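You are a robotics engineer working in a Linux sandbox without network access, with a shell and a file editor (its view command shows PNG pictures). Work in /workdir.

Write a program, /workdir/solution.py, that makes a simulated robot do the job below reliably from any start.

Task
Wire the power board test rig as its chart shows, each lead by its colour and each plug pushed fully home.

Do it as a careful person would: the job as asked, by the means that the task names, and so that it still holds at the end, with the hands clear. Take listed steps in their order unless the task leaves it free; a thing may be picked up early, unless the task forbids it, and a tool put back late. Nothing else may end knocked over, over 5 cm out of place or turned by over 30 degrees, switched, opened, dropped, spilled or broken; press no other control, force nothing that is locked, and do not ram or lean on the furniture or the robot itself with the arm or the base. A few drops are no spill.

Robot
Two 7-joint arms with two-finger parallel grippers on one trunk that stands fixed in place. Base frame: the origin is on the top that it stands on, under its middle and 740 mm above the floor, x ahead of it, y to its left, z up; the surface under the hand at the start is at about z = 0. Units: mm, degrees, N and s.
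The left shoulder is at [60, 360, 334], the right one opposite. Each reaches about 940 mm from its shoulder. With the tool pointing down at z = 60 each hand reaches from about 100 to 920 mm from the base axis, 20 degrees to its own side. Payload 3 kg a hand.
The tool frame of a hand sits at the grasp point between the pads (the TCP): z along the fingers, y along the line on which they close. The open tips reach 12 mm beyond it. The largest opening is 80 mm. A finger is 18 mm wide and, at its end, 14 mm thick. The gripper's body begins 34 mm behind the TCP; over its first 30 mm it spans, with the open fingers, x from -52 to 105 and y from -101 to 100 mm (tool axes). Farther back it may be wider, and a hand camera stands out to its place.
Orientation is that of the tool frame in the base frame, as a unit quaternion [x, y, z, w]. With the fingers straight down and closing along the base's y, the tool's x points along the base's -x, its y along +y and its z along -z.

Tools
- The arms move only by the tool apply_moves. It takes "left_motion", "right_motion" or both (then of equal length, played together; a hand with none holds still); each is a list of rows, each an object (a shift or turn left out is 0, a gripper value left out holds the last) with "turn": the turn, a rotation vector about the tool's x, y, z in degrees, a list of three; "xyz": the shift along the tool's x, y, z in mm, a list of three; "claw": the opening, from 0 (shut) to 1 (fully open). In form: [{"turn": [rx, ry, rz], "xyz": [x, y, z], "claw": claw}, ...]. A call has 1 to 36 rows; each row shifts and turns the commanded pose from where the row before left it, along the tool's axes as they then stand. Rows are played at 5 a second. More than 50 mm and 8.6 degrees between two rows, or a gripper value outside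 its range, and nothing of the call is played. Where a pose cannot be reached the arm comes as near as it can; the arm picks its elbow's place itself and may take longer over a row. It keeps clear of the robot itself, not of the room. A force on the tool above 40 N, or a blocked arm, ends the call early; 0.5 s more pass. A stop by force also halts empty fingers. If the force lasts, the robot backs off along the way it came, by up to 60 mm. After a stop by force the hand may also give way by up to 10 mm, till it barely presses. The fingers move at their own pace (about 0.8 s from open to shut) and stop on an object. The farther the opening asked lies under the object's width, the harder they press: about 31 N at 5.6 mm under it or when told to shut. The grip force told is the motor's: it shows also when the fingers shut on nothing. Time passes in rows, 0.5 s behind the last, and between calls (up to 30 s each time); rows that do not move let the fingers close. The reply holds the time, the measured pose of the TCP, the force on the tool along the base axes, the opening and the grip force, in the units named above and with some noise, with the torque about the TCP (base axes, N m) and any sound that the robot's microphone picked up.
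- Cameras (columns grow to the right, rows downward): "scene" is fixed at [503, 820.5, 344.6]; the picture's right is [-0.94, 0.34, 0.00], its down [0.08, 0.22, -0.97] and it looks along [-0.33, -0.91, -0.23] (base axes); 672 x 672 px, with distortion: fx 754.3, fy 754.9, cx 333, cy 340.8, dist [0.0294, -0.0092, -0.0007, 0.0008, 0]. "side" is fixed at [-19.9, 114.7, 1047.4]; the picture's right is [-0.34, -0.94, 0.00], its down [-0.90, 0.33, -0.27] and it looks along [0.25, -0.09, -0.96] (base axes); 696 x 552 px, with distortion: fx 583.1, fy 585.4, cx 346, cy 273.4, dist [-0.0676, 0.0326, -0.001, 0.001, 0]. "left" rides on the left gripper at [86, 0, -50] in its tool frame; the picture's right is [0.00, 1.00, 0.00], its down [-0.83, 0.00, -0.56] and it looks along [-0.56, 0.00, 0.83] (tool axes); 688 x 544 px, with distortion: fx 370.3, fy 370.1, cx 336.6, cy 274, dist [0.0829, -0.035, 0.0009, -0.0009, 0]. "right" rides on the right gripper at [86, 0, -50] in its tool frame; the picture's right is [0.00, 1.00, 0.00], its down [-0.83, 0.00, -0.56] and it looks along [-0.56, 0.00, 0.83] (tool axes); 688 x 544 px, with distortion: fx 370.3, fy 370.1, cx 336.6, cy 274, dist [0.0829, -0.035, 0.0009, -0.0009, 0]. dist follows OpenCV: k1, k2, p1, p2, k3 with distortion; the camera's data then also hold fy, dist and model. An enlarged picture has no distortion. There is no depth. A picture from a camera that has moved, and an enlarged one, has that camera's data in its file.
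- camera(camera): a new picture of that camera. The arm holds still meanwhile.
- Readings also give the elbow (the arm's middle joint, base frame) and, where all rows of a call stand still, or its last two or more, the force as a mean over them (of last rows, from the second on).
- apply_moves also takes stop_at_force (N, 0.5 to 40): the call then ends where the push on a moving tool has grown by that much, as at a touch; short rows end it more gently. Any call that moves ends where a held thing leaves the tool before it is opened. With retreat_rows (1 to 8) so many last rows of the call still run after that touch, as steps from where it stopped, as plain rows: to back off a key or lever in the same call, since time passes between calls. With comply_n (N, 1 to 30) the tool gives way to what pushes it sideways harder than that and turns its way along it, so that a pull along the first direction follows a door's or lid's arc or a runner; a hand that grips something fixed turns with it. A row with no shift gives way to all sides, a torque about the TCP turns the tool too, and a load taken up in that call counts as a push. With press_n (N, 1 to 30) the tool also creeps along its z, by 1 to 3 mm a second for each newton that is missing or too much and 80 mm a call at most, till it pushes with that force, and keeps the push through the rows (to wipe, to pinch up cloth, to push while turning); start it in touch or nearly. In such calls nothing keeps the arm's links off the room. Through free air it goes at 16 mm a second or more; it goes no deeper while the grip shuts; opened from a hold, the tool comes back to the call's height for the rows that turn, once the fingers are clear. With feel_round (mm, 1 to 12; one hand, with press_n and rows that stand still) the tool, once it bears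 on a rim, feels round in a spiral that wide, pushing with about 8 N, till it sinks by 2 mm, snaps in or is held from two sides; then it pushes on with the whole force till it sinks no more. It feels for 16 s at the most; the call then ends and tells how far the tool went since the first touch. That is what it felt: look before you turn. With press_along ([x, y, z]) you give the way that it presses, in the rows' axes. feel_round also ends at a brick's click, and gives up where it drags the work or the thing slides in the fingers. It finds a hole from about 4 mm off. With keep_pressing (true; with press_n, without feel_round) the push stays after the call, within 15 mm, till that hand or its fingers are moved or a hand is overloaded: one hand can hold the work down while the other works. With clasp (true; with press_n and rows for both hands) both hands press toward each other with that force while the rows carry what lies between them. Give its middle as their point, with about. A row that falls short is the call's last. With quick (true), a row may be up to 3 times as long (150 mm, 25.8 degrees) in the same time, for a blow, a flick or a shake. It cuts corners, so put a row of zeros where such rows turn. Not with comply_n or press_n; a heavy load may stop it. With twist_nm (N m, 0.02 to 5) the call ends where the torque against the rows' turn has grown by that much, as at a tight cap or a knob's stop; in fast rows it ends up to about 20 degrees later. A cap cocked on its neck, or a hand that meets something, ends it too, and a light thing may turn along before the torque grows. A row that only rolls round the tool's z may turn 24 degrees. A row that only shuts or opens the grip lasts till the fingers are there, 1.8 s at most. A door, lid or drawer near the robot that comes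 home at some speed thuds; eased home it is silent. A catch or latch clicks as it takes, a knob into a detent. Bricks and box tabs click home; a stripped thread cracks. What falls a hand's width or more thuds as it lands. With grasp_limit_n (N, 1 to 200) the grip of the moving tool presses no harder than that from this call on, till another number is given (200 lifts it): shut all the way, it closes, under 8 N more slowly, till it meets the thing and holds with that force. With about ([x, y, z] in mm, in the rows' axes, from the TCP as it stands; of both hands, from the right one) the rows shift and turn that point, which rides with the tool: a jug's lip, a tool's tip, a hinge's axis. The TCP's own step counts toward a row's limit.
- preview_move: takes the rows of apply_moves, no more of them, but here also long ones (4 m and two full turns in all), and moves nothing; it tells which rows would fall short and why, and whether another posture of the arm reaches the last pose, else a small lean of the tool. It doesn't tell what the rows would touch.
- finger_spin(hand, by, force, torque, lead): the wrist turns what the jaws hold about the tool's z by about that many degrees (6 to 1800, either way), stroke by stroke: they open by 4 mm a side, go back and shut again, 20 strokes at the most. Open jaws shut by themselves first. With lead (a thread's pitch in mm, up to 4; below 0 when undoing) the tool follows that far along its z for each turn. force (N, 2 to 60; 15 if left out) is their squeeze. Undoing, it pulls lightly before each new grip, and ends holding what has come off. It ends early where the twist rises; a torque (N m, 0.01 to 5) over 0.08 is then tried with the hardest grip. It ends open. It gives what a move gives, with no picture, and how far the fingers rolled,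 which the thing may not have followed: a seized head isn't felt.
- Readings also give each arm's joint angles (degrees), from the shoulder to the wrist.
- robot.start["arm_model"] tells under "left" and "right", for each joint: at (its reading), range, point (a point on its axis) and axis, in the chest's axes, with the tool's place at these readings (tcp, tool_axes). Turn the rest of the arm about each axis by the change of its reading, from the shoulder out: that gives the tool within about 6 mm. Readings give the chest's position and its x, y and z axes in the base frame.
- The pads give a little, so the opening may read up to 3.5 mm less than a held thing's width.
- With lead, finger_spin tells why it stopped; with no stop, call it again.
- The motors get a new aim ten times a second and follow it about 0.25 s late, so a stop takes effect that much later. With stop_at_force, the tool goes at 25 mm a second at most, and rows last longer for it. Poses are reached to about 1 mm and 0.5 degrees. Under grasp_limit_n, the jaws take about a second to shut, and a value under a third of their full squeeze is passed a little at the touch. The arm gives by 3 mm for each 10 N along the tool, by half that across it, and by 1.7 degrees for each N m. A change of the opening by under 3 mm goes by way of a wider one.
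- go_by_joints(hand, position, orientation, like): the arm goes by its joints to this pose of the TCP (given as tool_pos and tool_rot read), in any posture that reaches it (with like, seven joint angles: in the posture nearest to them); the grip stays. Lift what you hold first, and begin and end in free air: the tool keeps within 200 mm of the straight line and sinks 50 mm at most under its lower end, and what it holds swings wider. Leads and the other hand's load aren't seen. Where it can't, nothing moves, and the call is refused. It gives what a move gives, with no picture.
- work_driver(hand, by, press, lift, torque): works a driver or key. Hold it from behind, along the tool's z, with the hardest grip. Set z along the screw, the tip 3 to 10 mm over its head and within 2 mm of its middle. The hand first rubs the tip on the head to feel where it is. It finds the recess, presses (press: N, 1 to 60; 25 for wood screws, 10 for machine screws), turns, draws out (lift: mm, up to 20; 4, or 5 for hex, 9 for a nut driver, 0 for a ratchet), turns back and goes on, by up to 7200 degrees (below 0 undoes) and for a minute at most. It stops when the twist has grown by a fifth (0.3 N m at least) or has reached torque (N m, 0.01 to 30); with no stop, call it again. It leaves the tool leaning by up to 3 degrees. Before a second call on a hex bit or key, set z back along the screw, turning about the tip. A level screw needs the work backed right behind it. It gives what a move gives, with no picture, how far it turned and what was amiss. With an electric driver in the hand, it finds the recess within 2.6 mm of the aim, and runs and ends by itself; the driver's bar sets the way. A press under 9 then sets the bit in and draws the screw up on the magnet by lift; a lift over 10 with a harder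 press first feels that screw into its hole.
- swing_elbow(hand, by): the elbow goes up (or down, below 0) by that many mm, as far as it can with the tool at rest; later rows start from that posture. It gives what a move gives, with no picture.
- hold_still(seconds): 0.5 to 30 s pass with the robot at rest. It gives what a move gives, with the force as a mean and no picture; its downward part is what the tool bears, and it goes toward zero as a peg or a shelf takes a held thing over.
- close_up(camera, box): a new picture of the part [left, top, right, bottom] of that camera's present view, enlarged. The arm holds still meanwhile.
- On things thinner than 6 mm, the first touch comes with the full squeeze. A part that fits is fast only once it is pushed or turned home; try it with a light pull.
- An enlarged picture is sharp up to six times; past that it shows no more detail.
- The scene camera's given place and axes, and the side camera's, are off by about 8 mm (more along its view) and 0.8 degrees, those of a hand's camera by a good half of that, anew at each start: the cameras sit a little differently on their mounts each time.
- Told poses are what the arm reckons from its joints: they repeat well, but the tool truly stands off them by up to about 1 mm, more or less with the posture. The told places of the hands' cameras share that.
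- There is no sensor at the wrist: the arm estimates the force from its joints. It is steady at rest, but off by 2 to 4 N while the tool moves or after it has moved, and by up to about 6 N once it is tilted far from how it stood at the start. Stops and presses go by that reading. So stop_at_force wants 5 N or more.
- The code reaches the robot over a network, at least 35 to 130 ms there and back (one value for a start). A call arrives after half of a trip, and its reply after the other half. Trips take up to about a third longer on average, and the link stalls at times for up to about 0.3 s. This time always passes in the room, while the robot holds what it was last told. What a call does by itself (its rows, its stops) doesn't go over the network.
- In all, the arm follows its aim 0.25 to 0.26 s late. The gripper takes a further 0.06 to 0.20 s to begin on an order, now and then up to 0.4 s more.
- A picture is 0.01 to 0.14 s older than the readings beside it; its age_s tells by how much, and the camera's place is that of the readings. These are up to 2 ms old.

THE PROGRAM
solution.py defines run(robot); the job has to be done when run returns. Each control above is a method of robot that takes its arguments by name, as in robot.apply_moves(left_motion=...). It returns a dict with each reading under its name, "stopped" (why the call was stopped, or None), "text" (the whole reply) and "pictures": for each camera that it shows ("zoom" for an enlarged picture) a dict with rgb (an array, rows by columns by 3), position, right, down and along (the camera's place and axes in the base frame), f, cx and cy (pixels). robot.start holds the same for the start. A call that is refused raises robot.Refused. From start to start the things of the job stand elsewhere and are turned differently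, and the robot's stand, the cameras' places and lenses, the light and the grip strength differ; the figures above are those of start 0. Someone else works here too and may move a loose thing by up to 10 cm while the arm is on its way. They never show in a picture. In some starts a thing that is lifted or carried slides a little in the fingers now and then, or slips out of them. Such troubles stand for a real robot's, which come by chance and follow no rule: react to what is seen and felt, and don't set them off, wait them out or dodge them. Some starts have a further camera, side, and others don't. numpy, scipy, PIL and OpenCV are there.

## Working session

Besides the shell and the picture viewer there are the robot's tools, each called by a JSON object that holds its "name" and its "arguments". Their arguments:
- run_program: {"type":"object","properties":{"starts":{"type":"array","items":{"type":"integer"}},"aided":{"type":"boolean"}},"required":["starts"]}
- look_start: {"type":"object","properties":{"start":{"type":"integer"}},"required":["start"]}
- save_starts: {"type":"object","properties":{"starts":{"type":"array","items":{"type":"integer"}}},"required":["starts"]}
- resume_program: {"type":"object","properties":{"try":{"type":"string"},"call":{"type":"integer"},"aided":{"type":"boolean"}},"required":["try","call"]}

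Start 0 reads:
clock: 0.0
left_tool_pos: [572.5, 271.7, 332.7]
left_tool_rot: [0.0, 1.0, 0.0, 0.0]
left_ft_force: [0.0, 0.0, 0.0]
left_torque: [0.0, 0.0, 0.0]
left_opening: 80.0
left_grip_force: 0.0
left_joint angles: [4.9, -4.6, 4.8, 123.9, 0.4, 60.7, 9.4]
left_elbow: [115.8, 348.0, 656.1]
right_tool_pos: [529.9, -289.5, 261.8]
right_tool_rot: [0.0, 1.0, 0.0, 0.0]
right_ft_force: [0.0, 0.0, 0.0]
right_torque: [0.0, 0.0, 0.0]
right_opening: 80.0
right_grip_force: 0.2
right_joint angles: [4.1, -7.1, 4.4, 138.0, 0.7, 49.1, 8.0]
right_elbow: [101.8, -350.9, 658.0]
chest position: [-0.1, 0.1, 334.1]
chest axes: [[1.0, 0.0, 0.0], [0.0, 1.0, 0.0], [0.0, 0.0, 1.0]]
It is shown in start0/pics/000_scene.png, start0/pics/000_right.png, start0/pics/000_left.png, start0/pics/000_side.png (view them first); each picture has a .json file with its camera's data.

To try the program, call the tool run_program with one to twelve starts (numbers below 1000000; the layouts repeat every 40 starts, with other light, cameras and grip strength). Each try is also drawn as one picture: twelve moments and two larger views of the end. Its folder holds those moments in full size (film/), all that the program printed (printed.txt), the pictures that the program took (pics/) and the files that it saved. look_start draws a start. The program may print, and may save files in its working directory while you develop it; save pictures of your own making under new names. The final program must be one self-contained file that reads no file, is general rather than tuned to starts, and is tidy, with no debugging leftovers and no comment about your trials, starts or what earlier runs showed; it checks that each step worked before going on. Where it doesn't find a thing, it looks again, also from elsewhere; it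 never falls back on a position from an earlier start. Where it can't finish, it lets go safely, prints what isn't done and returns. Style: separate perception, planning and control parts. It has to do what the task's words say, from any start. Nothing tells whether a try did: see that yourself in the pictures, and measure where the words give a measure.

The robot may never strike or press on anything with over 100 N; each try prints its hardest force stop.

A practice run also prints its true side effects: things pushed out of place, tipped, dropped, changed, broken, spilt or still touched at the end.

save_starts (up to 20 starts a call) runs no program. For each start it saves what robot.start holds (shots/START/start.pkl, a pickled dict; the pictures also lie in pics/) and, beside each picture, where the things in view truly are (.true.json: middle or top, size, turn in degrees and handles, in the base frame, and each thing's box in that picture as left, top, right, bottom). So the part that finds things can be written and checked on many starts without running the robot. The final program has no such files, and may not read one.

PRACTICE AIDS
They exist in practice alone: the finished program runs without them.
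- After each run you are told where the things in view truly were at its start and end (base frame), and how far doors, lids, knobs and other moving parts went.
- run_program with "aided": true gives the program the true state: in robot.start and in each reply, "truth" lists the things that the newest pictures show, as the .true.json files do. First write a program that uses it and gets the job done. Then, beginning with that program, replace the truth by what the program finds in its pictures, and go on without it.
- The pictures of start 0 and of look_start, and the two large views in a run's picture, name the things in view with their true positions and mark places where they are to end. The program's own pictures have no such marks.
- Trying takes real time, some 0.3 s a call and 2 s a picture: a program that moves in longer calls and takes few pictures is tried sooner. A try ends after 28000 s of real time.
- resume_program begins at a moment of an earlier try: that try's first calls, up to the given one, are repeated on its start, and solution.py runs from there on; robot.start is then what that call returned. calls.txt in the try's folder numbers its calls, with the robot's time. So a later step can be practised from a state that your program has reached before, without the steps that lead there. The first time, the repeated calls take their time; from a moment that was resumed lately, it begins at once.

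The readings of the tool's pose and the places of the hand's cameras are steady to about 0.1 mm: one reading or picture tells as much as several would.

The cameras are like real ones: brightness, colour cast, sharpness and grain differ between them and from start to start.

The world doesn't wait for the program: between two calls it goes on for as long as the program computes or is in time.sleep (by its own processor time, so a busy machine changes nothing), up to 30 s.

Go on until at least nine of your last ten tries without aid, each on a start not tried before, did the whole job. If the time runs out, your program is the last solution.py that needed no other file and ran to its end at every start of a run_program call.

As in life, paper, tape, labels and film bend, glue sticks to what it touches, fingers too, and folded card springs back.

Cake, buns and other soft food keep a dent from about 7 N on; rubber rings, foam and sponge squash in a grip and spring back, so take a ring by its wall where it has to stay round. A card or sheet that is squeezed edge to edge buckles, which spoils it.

```bash
cd /workdir; ls -laR . | head -50; cat start0/pics/*.json; nproc; free -g
```

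```text
.:
total 16
drwxr-xr-x  4 agent agent 4096 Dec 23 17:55 .
drwxr-xr-x 22 root  root  4096 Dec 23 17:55 ..
drwxr-xr-x  2 agent agent 4096 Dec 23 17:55 pics
drwxr-xr-x  3 agent agent 4096 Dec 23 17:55 start0

./pics:
total 8
drwxr-xr-x 2 agent agent 4096 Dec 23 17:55 .
drwxr-xr-x 4 agent agent 4096 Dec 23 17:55 ..

./start0:
total 12
drwxr-xr-x 3 agent agent 4096 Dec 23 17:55 .
drwxr-xr-x 4 agent agent 4096 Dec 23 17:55 ..
drwxr-xr-x 2 agent agent 4096 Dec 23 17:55 pics

./start0/pics:
total 1964
drwxr-xr-x 2 agent agent   4096 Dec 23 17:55 .
drwxr-xr-x 3 agent agent   4096 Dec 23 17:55 ..
-rw-r--r-- 1 agent agent    270 Jan  1  1970 000_left.json
-rw-r--r-- 1 agent agent 386283 Jan  1  1970 000_left.png
-rw-r--r-- 1 agent agent    273 Jan  1  1970 000_right.json
-rw-r--r-- 1 agent agent 403988 Jan  1  1970 000_right.png
-rw-r--r-- 1 agent agent    273 Jan  1  1970 000_scene.json
-rw-r--r-- 1 agent agent 631505 Jan  1  1970 000_scene.png
-rw-r--r-- 1 agent agent    273 Jan  1  1970 000_side.json
-rw-r--r-- 1 agent agent 553735 Jan  1  1970 000_side.png
{"position": [486.7, 271.6, 383.2], "right": [0.0007, 1.0, -0.0005], "down": [0.8265, -0.0003, 0.563], "along": [0.563, -0.0009, -0.8265], "f": 370.3, "cx": 336.6, "cy": 274.0, "fy": 370.1, "dist": [0.0829, -0.035, 0.0009, -0.0009, 0], "model": "radial", "age_s": 0.101}{"position": [443.2, -289.8, 312.7], "right": [-0.0001, 1.0, -0.0012], "down": [0.8261, 0.0008, 0.5634], "along": [0.5634, -0.0009, -0.8261], "f": 370.3, "cx": 336.6, "cy": 274.0, "fy": 370.1, "dist": [0.0829, -0.035, 0.0009, -0.0009, 0], "model": "radial", "age_s": 0.071}{"position": [503.0, 820.5, 344.6], "right": [-0.9409, 0.3387, 0.0], "down": [0.0793, 0.2202, -0.9722], "along": [-0.3293, -0.9148, -0.234], "f": 754.3, "cx": 333.0, "cy": 340.8, "fy":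 754.9, "dist": [0.0294, -0.0092, -0.0007, 0.0008, 0], "model": "radial", "age_s": 0.076}{"position": [-19.9, 114.7, 1047.4], "right": [-0.3435, -0.9392, 0.0], "down": [-0.9041, 0.3306, -0.2707], "along": [0.2542, -0.093, -0.9627], "f": 583.1, "cx": 346.0, "cy": 273.4, "fy": 585.4, "dist": [-0.0676, 0.0326, -0.001, 0.001, 0], "model": "radial", "age_s": 0.073}2
               total        used        free      shared  buff/cache   available
Mem:               3           0           3           0           0           3
Swap:              0           0           0
```

View /workdir/start0/pics/000_scene.png

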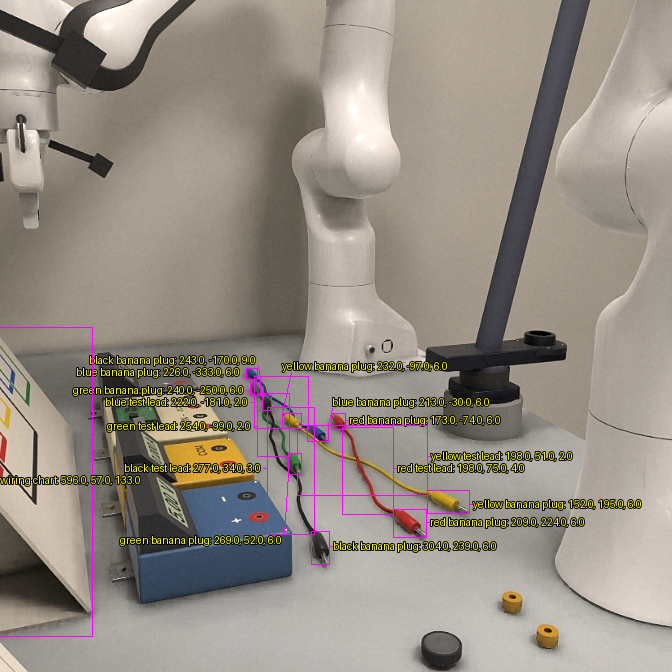

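View /workdir/start0/pics/000_right.png

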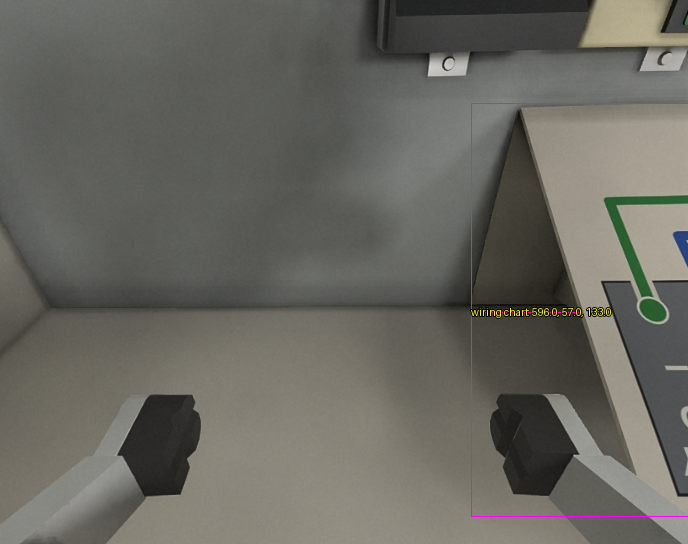

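View /workdir/start0/pics/000_left.png

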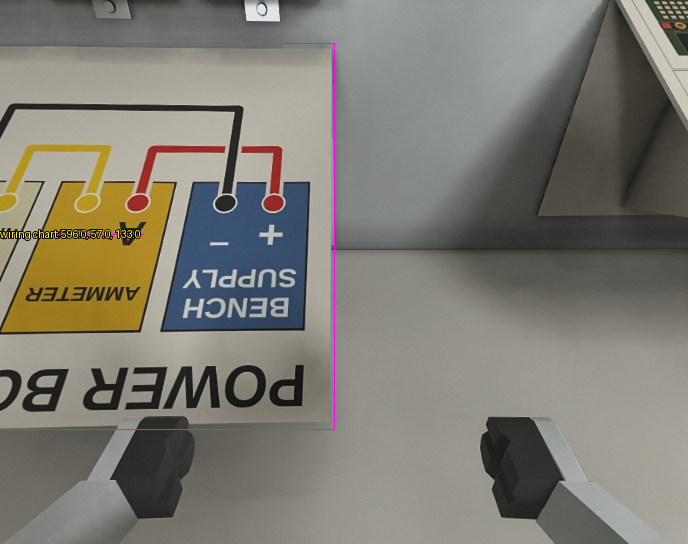

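View /workdir/start0/pics/000_side.png

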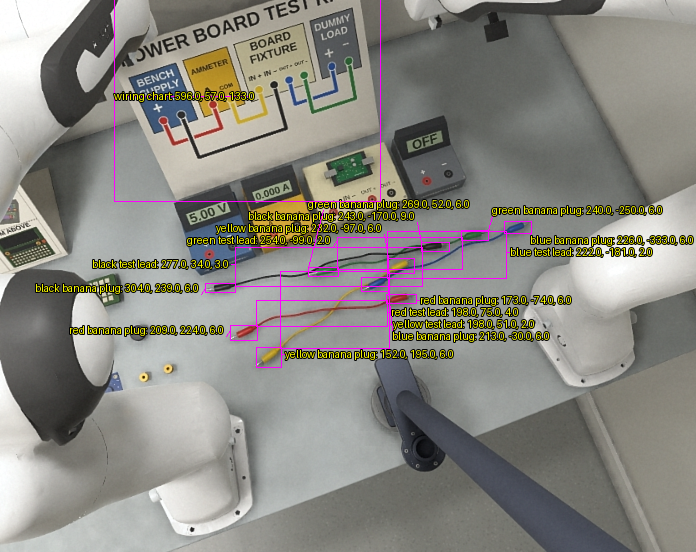

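{"name": "save_starts", "arguments": {"starts": [0,1,2,3,4,5,6,7,8,9,10,11,12,13,14,15,16,17,18,19]}}

```text
shots/0: start.pkl, pics/000_scene.true.json, pics/000_right.true.json, pics/000_left.true.json, pics/000_side.true.json
shots/1: start.pkl, pics/000_scene.true.json, pics/000_right.true.json, pics/000_left.true.json, pics/000_side.true.json
shots/2: start.pkl, pics/000_scene.true.json, pics/000_right.true.json, pics/000_left.true.json, pics/000_side.true.json
shots/3: start.pkl, pics/000_scene.true.json, pics/000_right.true.json, pics/000_left.true.json, pics/000_side.true.json
shots/4: start.pkl, pics/000_scene.true.json, pics/000_right.true.json, pics/000_left.true.json, pics/000_side.true.json
shots/5: start.pkl, pics/000_scene.true.json, pics/000_right.true.json, pics/000_left.true.json, pics/000_side.true.json
shots/6: start.pkl, pics/000_scene.true.json, pics/000_right.true.json, pics/000_left.true.json, pics/000_side.true.json
shots/7: start.pkl, pics/000_scene.true.json, pics/000_right.true.json, pics/000_left.true.json, pics/000_side.true.json
shots/8: start.pkl, pics/000_scene.true.json, pics/000_right.true.json, pics/000_left.true.json, pics/000_side.true.json
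shots/9: start.pkl, pics/000_scene.true.json, pics/000_right.true.json, pics/000_left.true.json, pics/000_side.true.json
shots/10: start.pkl, pics/000_scene.true.json, pics/000_right.true.json, pics/000_left.true.json, pics/000_side.true.json
shots/11: start.pkl, pics/000_scene.true.json, pics/000_right.true.json, pics/000_left.true.json, pics/000_side.true.json
shots/12: start.pkl, pics/000_scene.true.json, pics/000_right.true.json, pics/000_left.true.json, pics/000_side.true.json
shots/13: start.pkl, pics/000_scene.true.json, pics/000_right.true.json, pics/000_left.true.json, pics/000_side.true.json
shots/14: start.pkl, pics/000_scene.true.json, pics/000_right.true.json, pics/000_left.true.json, pics/000_side.true.json
shots/15: start.pkl, pics/000_scene.true.json, pics/000_right.true.json, pics/000_left.true.json, pics/000_side.true.json
shots/16: start.pkl, pics/000_scene.true.json, pics/000_right.true.json, pics/000_left.true.json, pics/000_side.true.json
shots/17: start.pkl, pics/000_scene.true.json, pics/000_right.true.json, pics/000_left.true.json, pics/000_side.true.json
shots/18: start.pkl, pics/000_scene.true.json, pics/000_right.true.json, pics/000_left.true.json, pics/000_side.true.json
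shots/19: start.pkl, pics/000_scene.true.json, pics/000_right.true.json, pics/000_left.true.json, pics/000_side.true.json
```

```bash
cd /workdir; ls shots/0 shots/0/pics; cat shots/0/pics/000_side.true.json; echo; python3 -c "
import pickle
d=pickle.load(open('shots/0/start.pkl','rb'))
for k,v in d.items():
    if k=='pictures':
        for c,p in v.items(): print(c,{kk:(vv if kk!='rgb' else vv.shape) for kk,vv in p.items()})
    else: print(k,':',v)
"; python3 -V; python3 -c "import cv2,scipy,numpy;print(cv2.__version__,scipy.__version__,numpy.__version__)"; pip list 2>/dev/null
```

```text
shots/0:
pics
start.pkl

shots/0/pics:
000_left.json
000_left.png
000_left.true.json
000_right.json
000_right.png
000_right.true.json
000_scene.json
000_scene.png
000_scene.true.json
000_side.json
000_side.png
000_side.true.json
{"time_s": 0.0, "things": [{"name": "red test lead", "centre": [198.0, 75.0, 4.0], "corners": [[176.0, -46.0, 6.0], [176.0, -46.0, 6.0], [212.0, 196.0, 6.0], [212.0, 196.0, 6.0]], "top_z": 6.0, "box": [256, 300, 387, 326]}, {"name": "red banana plug", "centre": [209.0, 224.0, 6.0], "size": [11.0, 11.0, 46.0], "yaw": 2.0, "tilt": 90, "foot_top_z": [0.0, 11.0], "box": [230, 325, 257, 340]}, {"name": "red banana plug", "centre": [173.0, -74.0, 6.0], "size": [11.0, 11.0, 46.0], "yaw": -10.0, "tilt": 90, "foot_top_z": [0.0, 11.0], "box": [386, 294, 416, 303]}, {"name": "yellow test lead", "centre": [198.0, 51.0, 2.0], "corners": [[161.0, 168.0, 6.0], [229.0, -68.0, 6.0], [229.0, -68.0, 6.0], [161.0, 168.0, 6.0]], "top_z": 6.0, "box": [280, 271, 389, 348]}, {"name": "yellow banana plug", "centre": [152.0, 195.0, 6.0], "size": [11.0, 11.0, 46.0], "yaw": 13.0, "tilt": 90, "foot_top_z": [0.0, 11.0], "box": [256, 347, 281, 367]}, {"name": "yellow banana plug", "centre":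 [232.0, -97.0, 6.0], "size": [11.0, 11.0, 46.0], "yaw": 2.0, "tilt": 90, "foot_top_z": [0.0, 11.0], "box": [388, 258, 414, 273]}, {"name": "black test lead", "centre": [277.0, 34.0, 3.0], "corners": [[249.0, -141.0, 9.0], [249.0, -141.0, 9.0], [300.0, 211.0, 6.0], [300.0, 211.0, 6.0]], "top_z": 9.0, "box": [235, 247, 422, 286]}, {"name": "black banana plug", "centre": [304.0, 239.0, 6.0], "size": [11.0, 11.0, 46.0], "yaw": -11.0, "tilt": 90, "foot_top_z": [0.0, 11.0], "box": [205, 283, 235, 292]}, {"name": "black banana plug", "centre": [243.0, -170.0, 9.0], "size": [11.0, 11.0, 46.0], "yaw": 170.0, "tilt": 90, "foot_top_z": [3.0, 15.0], "box": [421, 242, 449, 251]}, {"name": "blue test lead", "centre": [222.0, -181.0, 2.0], "corners": [[216.0, -58.0, 6.0], [225.0, -304.0, 6.0], [225.0, -304.0, 6.0], [216.0, -58.0, 6.0]], "top_z": 6.0, "box": [387, 231, 506, 278]}, {"name": "blue banana plug", "centre": [213.0, -30.0, 6.0], "size": [11.0, 11.0, 46.0], "yaw": 1.0, "tilt": 90, "foot_top_z": [0.0, 12.0], "box": [361, 277, 388, 291]}, {"name": "blue banana plug", "centre": [226.0, -333.0, 6.0], "size": [11.0, 11.0, 46.0], "yaw": -4.0, "tilt": 90, "foot_top_z": [0.0, 11.0], "box": [504, 221, 531, 233]}, {"name": "green test lead", "centre": [254.0, -99.0, 2.0], "corners": [[242.0, -221.0, 6.0], [242.0, -221.0, 6.0], [266.0, 23.0, 6.0], [266.0, 23.0, 6.0]], "top_z": 6.0, "box": [337, 237, 462, 269]}, {"name": "green banana plug", "centre": [269.0, 52.0, 6.0], "size": [11.0, 11.0, 46.0], "yaw": -13.0, "tilt": 90, "foot_top_z": [0.0, 11.0], "box": [308, 267, 338, 276]}, {"name": "green banana plug", "centre": [240.0, -250.0, 6.0], "size": [11.0, 11.0, 46.0], "yaw": -13.0, "tilt": 90, "foot_top_z": [0.0, 12.0], "box": [461, 230, 488, 240]}, {"name": "wiring chart", "centre": [596.0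, 57.0, 133.0], "size": [420.0, 193.0, 265.0], "yaw": -90.0, "tilt": 0, "foot_top_z": [0.0, 265.0], "box": [114, -13, 380, 201]}]}
stopped : None
text : clock: 0.0
left_tool_pos: [572.5, 271.7, 332.7]
left_tool_rot: [0.0, 1.0, 0.0, 0.0]
left_ft_force: [0.0, 0.0, 0.0]
left_torque: [0.0, 0.0, 0.0]
left_opening: 80.0
left_grip_force: 0.0
left_joint angles: [4.9, -4.6, 4.8, 123.9, 0.4, 60.7, 9.4]
left_elbow: [115.8, 348.0, 656.1]
right_tool_pos: [529.9, -289.5, 261.8]
right_tool_rot: [0.0, 1.0, 0.0, 0.0]
right_ft_force: [0.0, 0.0, 0.0]
right_torque: [0.0, 0.0, 0.0]
right_opening: 80.0
right_grip_force: 0.2
right_joint angles: [4.1, -7.1, 4.4, 138.0, 0.7, 49.1, 8.0]
right_elbow: [101.8, -350.9, 658.0]
chest position: [-0.1, 0.1, 334.1]
chest axes: [[1.0, 0.0, 0.0], [0.0, 1.0, 0.0], [0.0, 0.0, 1.0]]
clock : 0.0
left_tool_pos : [572.5, 271.7, 332.7]
left_tool_rot : [0.0, 1.0, 0.0, 0.0]
left_ft_force : [0.0, 0.0, 0.0]
left_torque : [0.0, 0.0, 0.0]
left_opening : 80.0
left_grip_force : 0.0
left_joint angles : [4.9, -4.6, 4.8, 123.9, 0.4, 60.7, 9.4]
left_elbow : [115.8, 348.0, 656.1]
right_tool_pos : [529.9, -289.5, 261.8]
right_tool_rot : [0.0, 1.0, 0.0, 0.0]
right_ft_force : [0.0, 0.0, 0.0]
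right_torque : [0.0, 0.0, 0.0]
right_opening : 80.0
right_grip_force : 0.2
right_joint angles : [4.1, -7.1, 4.4, 138.0, 0.7, 49.1, 8.0]
right_elbow : [101.8, -350.9, 658.0]
chest position : [-0.1, 0.1, 334.1]
chest axes : [[1.0, 0.0, 0.0], [0.0, 1.0, 0.0], [0.0, 0.0, 1.0]]
scene {'position': array([503. , 820.5, 344.6]), 'right': array([-0.9409,  0.3387,  0.    ]), 'down': array([ 0.0793,  0.2202, -0.9722]), 'along': array([-0.3293, -0.9148, -0.234 ]), 'f': 754.3, 'cx': 333.0, 'cy': 340.8, 'fy': 754.9, 'dist': array([ 0.0294, -0.0092, -0.0007,  0.0008,  0.    ]), 'model': 'radial', 'age_s': 0.076, 'rgb': (672, 672, 3)}
right {'position': array([ 443.2, -289.8,  312.7]), 'right': array([-1.0e-04,  1.0e+00, -1.2e-03]), 'down': array([8.261e-01, 8.000e-04, 5.634e-01]), 'along': array([ 0.5634, -0.0009, -0.8261]), 'f': 370.3, 'cx': 336.6, 'cy': 274.0, 'fy': 370.1, 'dist': array([ 0.0829, -0.035 ,  0.0009, -0.0009,  0.    ]), 'model': 'radial', 'age_s': 0.071, 'rgb': (544, 688, 3)}
left {'position': array([486.7, 271.6, 383.2]), 'right': array([ 7.e-04,  1.e+00, -5.e-04]), 'down': array([ 8.265e-01, -3.000e-04,  5.630e-01]), 'along': array([ 0.563 , -0.0009, -0.8265]), 'f': 370.3, 'cx': 336.6, 'cy': 274.0, 'fy': 370.1, 'dist': array([ 0.0829, -0.035 ,  0.0009, -0.0009,  0.    ]), 'model': 'radial', 'age_s': 0.101, 'rgb': (544, 688, 3)}
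side {'position': array([ -19.9,  114.7, 1047.4]), 'right': array([-0.3435, -0.9392,  0.    ]), 'down': array([-0.9041,  0.3306, -0.2707]), 'along': array([ 0.2542, -0.093 , -0.9627]), 'f': 583.1, 'cx': 346.0, 'cy': 273.4, 'fy': 585.4, 'dist': array([-0.0676,  0.0326, -0.001 ,  0.001 ,  0.    ]), 'model': 'radial', 'age_s': 0.073, 'rgb': (552, 696, 3)}
arm_model : {'left': {'at': [4.92, -4.62, 4.78, 123.92, 0.42, 60.69, 9.43], 'range': [[-164.0, 164.0], [-99.0, 99.0], [-164.0, 164.0], [6.0, 174.0], [-164.0, 164.0], [-33.0, 179.0], [-209.0, 119.0]], 'point': [[60.0, 360.0, 0.0], [60.0, 360.0, 0.0], [34.6, 362.2, 315.0], [115.7, 348.3, 321.6], [485.7, 286.0, 205.6], [485.7, 286.0, 205.6], [572.5, 271.5, 98.6]], 'axis': [[0.0, 0.0, -1.0], [0.0857, 0.9963, 0.0], [0.0803, -0.0069, -0.9967], [0.1681, 0.9857, 0.0067], [-0.8601, 0.1434, 0.4895], [0.1645, 0.9864, 0.0003], [-0.0001, -0.0003, 1.0]], 'slides': [False, False, False, False, False, False, False], 'tcp': [572.5, 271.6, -1.4], 'tool_axes': [[-1.0, 0.0007, -0.0001], [0.0007, 1.0, 0.0003], [0.0001, 0.0003, -1.0]]}, 'right': {'at': [4.1, -7.11, 4.38, 137.99, 0.71, 49.08, 7.99], 'range': [[-164.0, 164.0], [-99.0, 99.0], [-164.0, 164.0], [6.0, 174.0], [-164.0, 164.0], [-33.0, 179.0], [-209.0, 119.0]], 'point': [[60.0, -360.0, 0.0], [60.0, -360.0, 0.0], [21.0, -362.8, 313.6], [102.0, -350.7, 323.8], [442.8, -301.9, 134.8], [442.8, -301.9, 134.8], [530.0, -289.7, 27.8]], 'axis': [[0.0, 0.0, 1.0], [-0.0715, 0.9974, 0.0], [-0.1234, -0.0088, 0.9923], [-0.1469, 0.9891, -0.0095], [0.7486, 0.1049, -0.6547], [-0.1389, 0.9903, -0.0001], [0.0005, -0.0001, -1.0]], 'slides': [False, False, False, False, False, False, False], 'tcp': [530.0, -289.7, -72.2], 'tool_axes': [[-1.0, 0.0001, -0.0005], [0.0001, 1.0, -0.0001], [0.0005, -0.0001, -1.0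]]}}
Python 3.13.15
4.12.0 1.16.1 2.3.5
```

{"name": "save_starts", "arguments": {"starts": [20,21,22,23,24,25,26,27,28,29]}}

```text
shots/20: start.pkl, pics/000_scene.true.json, pics/000_right.true.json, pics/000_left.true.json, pics/000_side.true.json
shots/21: start.pkl, pics/000_scene.true.json, pics/000_right.true.json, pics/000_left.true.json, pics/000_side.true.json
shots/22: start.pkl, pics/000_scene.true.json, pics/000_right.true.json, pics/000_left.true.json, pics/000_side.true.json
shots/23: start.pkl, pics/000_scene.true.json, pics/000_right.true.json, pics/000_left.true.json, pics/000_side.true.json
shots/24: start.pkl, pics/000_scene.true.json, pics/000_right.true.json, pics/000_left.true.json, pics/000_side.true.json
shots/25: start.pkl, pics/000_scene.true.json, pics/000_right.true.json, pics/000_left.true.json, pics/000_side.true.json
shots/26: start.pkl, pics/000_scene.true.json, pics/000_right.true.json, pics/000_left.true.json, pics/000_side.true.json
shots/27: start.pkl, pics/000_scene.true.json, pics/000_right.true.json, pics/000_left.true.json, pics/000_side.true.json
shots/28: start.pkl, pics/000_scene.true.json, pics/000_right.true.json, pics/000_left.true.json, pics/000_side.true.json
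shots/29: start.pkl, pics/000_scene.true.json, pics/000_right.true.json, pics/000_left.true.json, pics/000_side.true.json
```

```bash
cd /workdir; mkdir -p v; cat > mont.py <<'E'
import pickle,sys,numpy as np,cv2
def mont(ims,cols,name,scale=1.0,labels=None):
    h=max(i.shape[0] for i in ims);w=max(i.shape[1] for i in ims)
    rows=(len(ims)+cols-1)//cols
    M=np.zeros((rows*h,cols*w,3),np.uint8)
    for k,i in enumerate(ims):
        i=i.copy()
        if labels: cv2.putText(i,str(labels[k]),(5,25),0,0.9,(255,0,255),2)
        M[k//cols*h:k//cols*h+i.shape[0],k%cols*w:k%cols*w+i.shape[1]]=i
    if scale!=1: M=cv2.resize(M,None,fx=scale,fy=scale,interpolation=cv2.INTER_AREA)
    cv2.imwrite(name,M[...,::-1])
if __name__=='__main__':
    D=[pickle.load(open(f'shots/{s}/start.pkl','rb')) for s in range(30)]
    for s,d in enumerate(D):
        print(s,list(d['pictures']),d['left_tool_pos'],d['right_tool_pos'],d['left_tool_rot'],d['chest position'],d['pictures']['scene']['position'],d['pictures']['scene']['rgb'].shape,d['pictures']['left']['rgb'].shape,d['pictures']['left']['f'], d['pictures'].get('side',{}).get('position'))
    for j in range(0,30,6):
        mont([d['pictures']['side']['rgb'] for d in D[j:j+6]],3,f'v/side{j}.png',labels=range(j,j+6))
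        mont([d['pictures']['scene']['rgb'] for d in D[j:j+6]],3,f'v/scene{j}.png',labels=range(j,j+6))
E
python3 mont.py
```

```text
0 ['scene', 'right', 'left', 'side'] [572.5, 271.7, 332.7] [529.9, -289.5, 261.8] [0.0, 1.0, 0.0, 0.0] [-0.1, 0.1, 334.1] [503.  820.5 344.6] (672, 672, 3) (544, 688, 3) 370.3 [ -19.9  114.7 1047.4]
1 ['scene', 'right', 'left', 'side'] [550.0, 106.1, 346.6] [571.8, -329.6, 291.5] [0.0, 1.0, 0.0, 0.0] [0.0, 0.0, 334.2] [285.8 735.5 511.2] (672, 672, 3) (544, 688, 3) 370.3 [  17.8  113.8 1005.3]
2 ['scene', 'right', 'left', 'side'] [528.3, 202.4, 271.9] [582.0, -326.0, 277.9] [-0.002, 1.0, 0.0, -0.001] [0.0, -0.2, 334.0] [-105.8  -11.3  874.5] (672, 672, 3) (544, 688, 3) 370.3 [390.4 558.2 839.2]
3 ['scene', 'right', 'left', 'side'] [472.1, 246.3, 289.2] [506.9, -211.9, 340.1] [0.0, 1.0, 0.0, 0.0] [-0.1, -0.1, 334.1] [458.5 698.5 514. ] (672, 672, 3) (544, 688, 3) 370.3 [-41.3 143.7 952.5]
4 ['scene', 'right', 'left', 'side'] [552.0, 56.0, 314.1] [557.8, -355.2, 328.8] [0.0, 1.0, 0.0, 0.0] [0.1, 0.1, 334.2] [282.3 800.  437.4] (672, 672, 3) (544, 688, 3) 370.3 [  32.6 -240.5 1059.9]
5 ['scene', 'right', 'left', 'side'] [503.3, 308.9, 306.4] [556.9, -52.8, 342.3] [-0.001, 1.0, 0.0, 0.0] [0.1, -0.0, 334.1] [250.1 829.4 497.1] (672, 672, 3) (544, 688, 3) 370.3 [-100.4  -76.   976.9]
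6 ['scene', 'right', 'left', 'side'] [551.4, 203.5, 316.7] [593.9, -314.6, 258.5] [-0.001, 1.0, 0.0, 0.0] [-0.1, 0.1, 333.9] [265.8 603.5 815.8] (672, 672, 3) (544, 688, 3) 370.3 [  56.6 -150.6 1044.1]
7 ['scene', 'right', 'left', 'side'] [561.6, 272.2, 269.8] [629.6, -296.0, 343.6] [-0.001, 1.0, 0.0, 0.0] [-0.1, 0.1, 334.0] [478.8 841.7 541.6] (672, 672, 3) (544, 688, 3) 370.3 [   2.1  -81.4 1071.9]
8 ['scene', 'right', 'left', 'side'] [500.1, 160.2, 305.5] [510.2, -248.0, 293.0] [0.0, 1.0, 0.0, 0.0] [0.2, 0.1, 333.9] [528.7 701.2 482.8] (672, 672, 3) (544, 688, 3) 370.3 [  76.4 -112.6 1001.2]
9 ['scene', 'right', 'left', 'side'] [509.1, 259.6, 314.5] [555.3, -242.4, 283.3] [-0.001, 1.0, 0.0, 0.0] [-0.1, -0.1, 334.1] [-9.69e+01  2.00e-01  8.80e+02] (672, 672, 3) (544, 688, 3) 370.3 [ 208.    78.5 1043. ]
10 ['scene', 'right', 'left', 'side'] [485.2, -12.4, 265.4] [481.6, -439.9, 303.6] [-0.001, 1.0, 0.0, 0.0] [0.3, -0.1, 334.1] [ -13.9 -189.4 1013.5] (672, 672, 3) (544, 688, 3) 370.3 [440.9 649.3 391.7]
11 ['scene', 'right', 'left', 'side'] [600.9, 185.0, 273.1] [558.8, -198.5, 268.0] [0.0, 1.0, 0.0, 0.0] [-0.1, -0.0, 333.9] [505.  786.7 402.3] (672, 672, 3) (544, 688, 3) 370.3 [110.7  82.3 995.5]
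12 ['scene', 'right', 'left', 'side'] [615.8, 302.5, 363.3] [511.7, -179.1, 321.6] [0.001, 1.0, 0.0, -0.001] [0.1, 0.0, 334.0] [533.8 857.1 414.7] (672, 672, 3) (544, 688, 3) 370.3 [ -53.5   54.6 1071.5]
13 ['scene', 'right', 'left', 'side'] [501.8, 320.0, 259.7] [621.6, -150.7, 262.0] [0.0, 1.0, 0.0, 0.0] [-0.0, -0.1, 334.0] [551.5 762.1 498.4] (672, 672, 3) (544, 688, 3) 370.3 [  60.8   26.5 1001.3]
14 ['scene', 'right', 'left', 'side'] [497.7, 173.6, 336.6] [561.4, -198.2, 310.4] [-0.001, 1.0, 0.0, 0.0] [0.0, -0.0, 334.0] [457.4 741.4 444.6] (672, 672, 3) (544, 688, 3) 370.3 [-105.2  184.1 1295.1]
15 ['scene', 'right', 'left', 'side'] [630.7, -18.7, 345.8] [467.6, -458.6, 298.4] [0.0, 1.0, 0.0, 0.001] [-0.0, -0.1, 334.0] [ 34.2 -36.3 996.7] (672, 672, 3) (544, 688, 3) 370.3 [492.2 365.2 853.3]
16 ['scene', 'right', 'left', 'side'] [619.9, 275.2, 266.4] [520.0, -209.3, 352.8] [0.0, 1.0, 0.0, 0.0] [-0.1, -0.1, 334.2] [419.9 629.7 797.7] (672, 672, 3) (544, 688, 3) 370.3 [   6.2  -89.9 1046.8]
17 ['scene', 'right', 'left', 'side'] [526.7, 189.4, 363.6] [546.7, -265.3, 301.7] [0.0, 1.0, 0.0, 0.0] [-0.1, -0.1, 333.9] [536.4 751.2 505.4] (672, 672, 3) (544, 688, 3) 370.3 [  76.9  -39.2 1039. ]
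18 ['scene', 'right', 'left', 'side'] [529.7, 181.0, 260.6] [631.8, -285.8, 258.3] [-0.001, 1.0, 0.0, 0.0] [-0.1, 0.1, 334.0] [186.1 879.2 433.1] (672, 672, 3) (544, 688, 3) 370.3 [  -1.2 -189.5 1027.8]
19 ['scene', 'right', 'left', 'side'] [492.6, 236.7, 329.2] [579.0, -325.3, 362.1] [0.0, 1.0, 0.0, 0.0] [0.0, -0.0, 334.0] [-100.4   -4.3  877.4] (672, 672, 3) (544, 688, 3) 370.3 [366.1 656.5 749.6]
20 ['scene', 'right', 'left', 'side'] [564.8, 240.3, 354.4] [613.9, -276.9, 362.8] [0.0, 1.0, 0.0, 0.001] [0.1, -0.1, 334.0] [432.1 580.8 787.4] (672, 672, 3) (544, 688, 3) 370.3 [  72.   -34.5 1059.9]
21 ['scene', 'right', 'left', 'side'] [505.9, 169.7, 308.4] [509.5, -206.8, 360.9] [0.0, 1.0, 0.0, 0.0] [-0.3, 0.1, 334.2] [167.3 594.1 798.5] (672, 672, 3) (544, 688, 3) 370.3 [  -3.8 -247.7  960.3]
22 ['scene', 'right', 'left', 'side'] [454.9, 237.5, 320.9] [617.4, -299.2, 347.5] [0.0, 1.0, 0.001, -0.001] [0.2, 0.0, 333.9] [422.3 842.5 498.8] (672, 672, 3) (544, 688, 3) 370.3 [  25.6   98.5 1067.8]
23 ['scene', 'right', 'left', 'side'] [546.0, 111.7, 285.8] [506.8, -282.7, 353.7] [0.0, 1.0, 0.001, -0.001] [0.0, 0.0, 333.9] [572.7 660.2 486.2] (672, 672, 3) (544, 688, 3) 370.3 [ -91.4 -114.4  955.4]
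24 ['scene', 'right', 'left', 'side'] [469.1, 309.2, 295.5] [626.7, -103.8, 344.2] [0.0, 1.0, 0.0, 0.0] [-0.1, -0.1, 334.1] [ 549.8 -390.1  864.8] (672, 672, 3) (544, 688, 3) 370.3 [-13.1 -99.1 980.1]
25 ['scene', 'right', 'left', 'side'] [557.8, 277.9, 335.3] [544.8, -203.9, 363.4] [0.0, 1.0, 0.0, 0.0] [-0.1, -0.1, 334.0] [541.  761.3 529.3] (672, 672, 3) (544, 688, 3) 370.3 [  30.   -91.2 1042.1]
26 ['scene', 'right', 'left', 'side'] [487.9, 257.6, 266.7] [572.6, -206.6, 261.3] [0.0, 1.0, -0.001, -0.001] [0.0, -0.1, 334.0] [-94.7   6.9 882. ] (672, 672, 3) (544, 688, 3) 370.3 [ 175.7  -77.7 1005.4]
27 ['scene', 'right', 'left', 'side'] [545.6, 119.5, 314.2] [441.1, -286.9, 340.6] [0.0, 1.0, 0.0, 0.0] [0.0, -0.1, 334.2] [175.6 712.6 390.4] (672, 672, 3) (544, 688, 3) 370.3 [  34.4  -57.1 1004.3]
28 ['scene', 'right', 'left', 'side'] [531.3, 176.1, 260.3] [522.7, -215.0, 333.2] [0.0, 1.0, 0.0, 0.0] [-0.1, -0.0, 334.0] [445.7 761.5 502.4] (672, 672, 3) (544, 688, 3) 370.3 [ -38.8 -187.1  984.8]
29 ['scene', 'right', 'left', 'side'] [485.1, 4.3, 319.7] [493.1, -415.1, 262.4] [0.0, 1.0, 0.0, 0.001] [-0.0, 0.1, 334.1] [ -25.4 -174.3 1016.5] (672, 672, 3) (544, 688, 3) 370.3 [398.4 626.7 601.4]
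```

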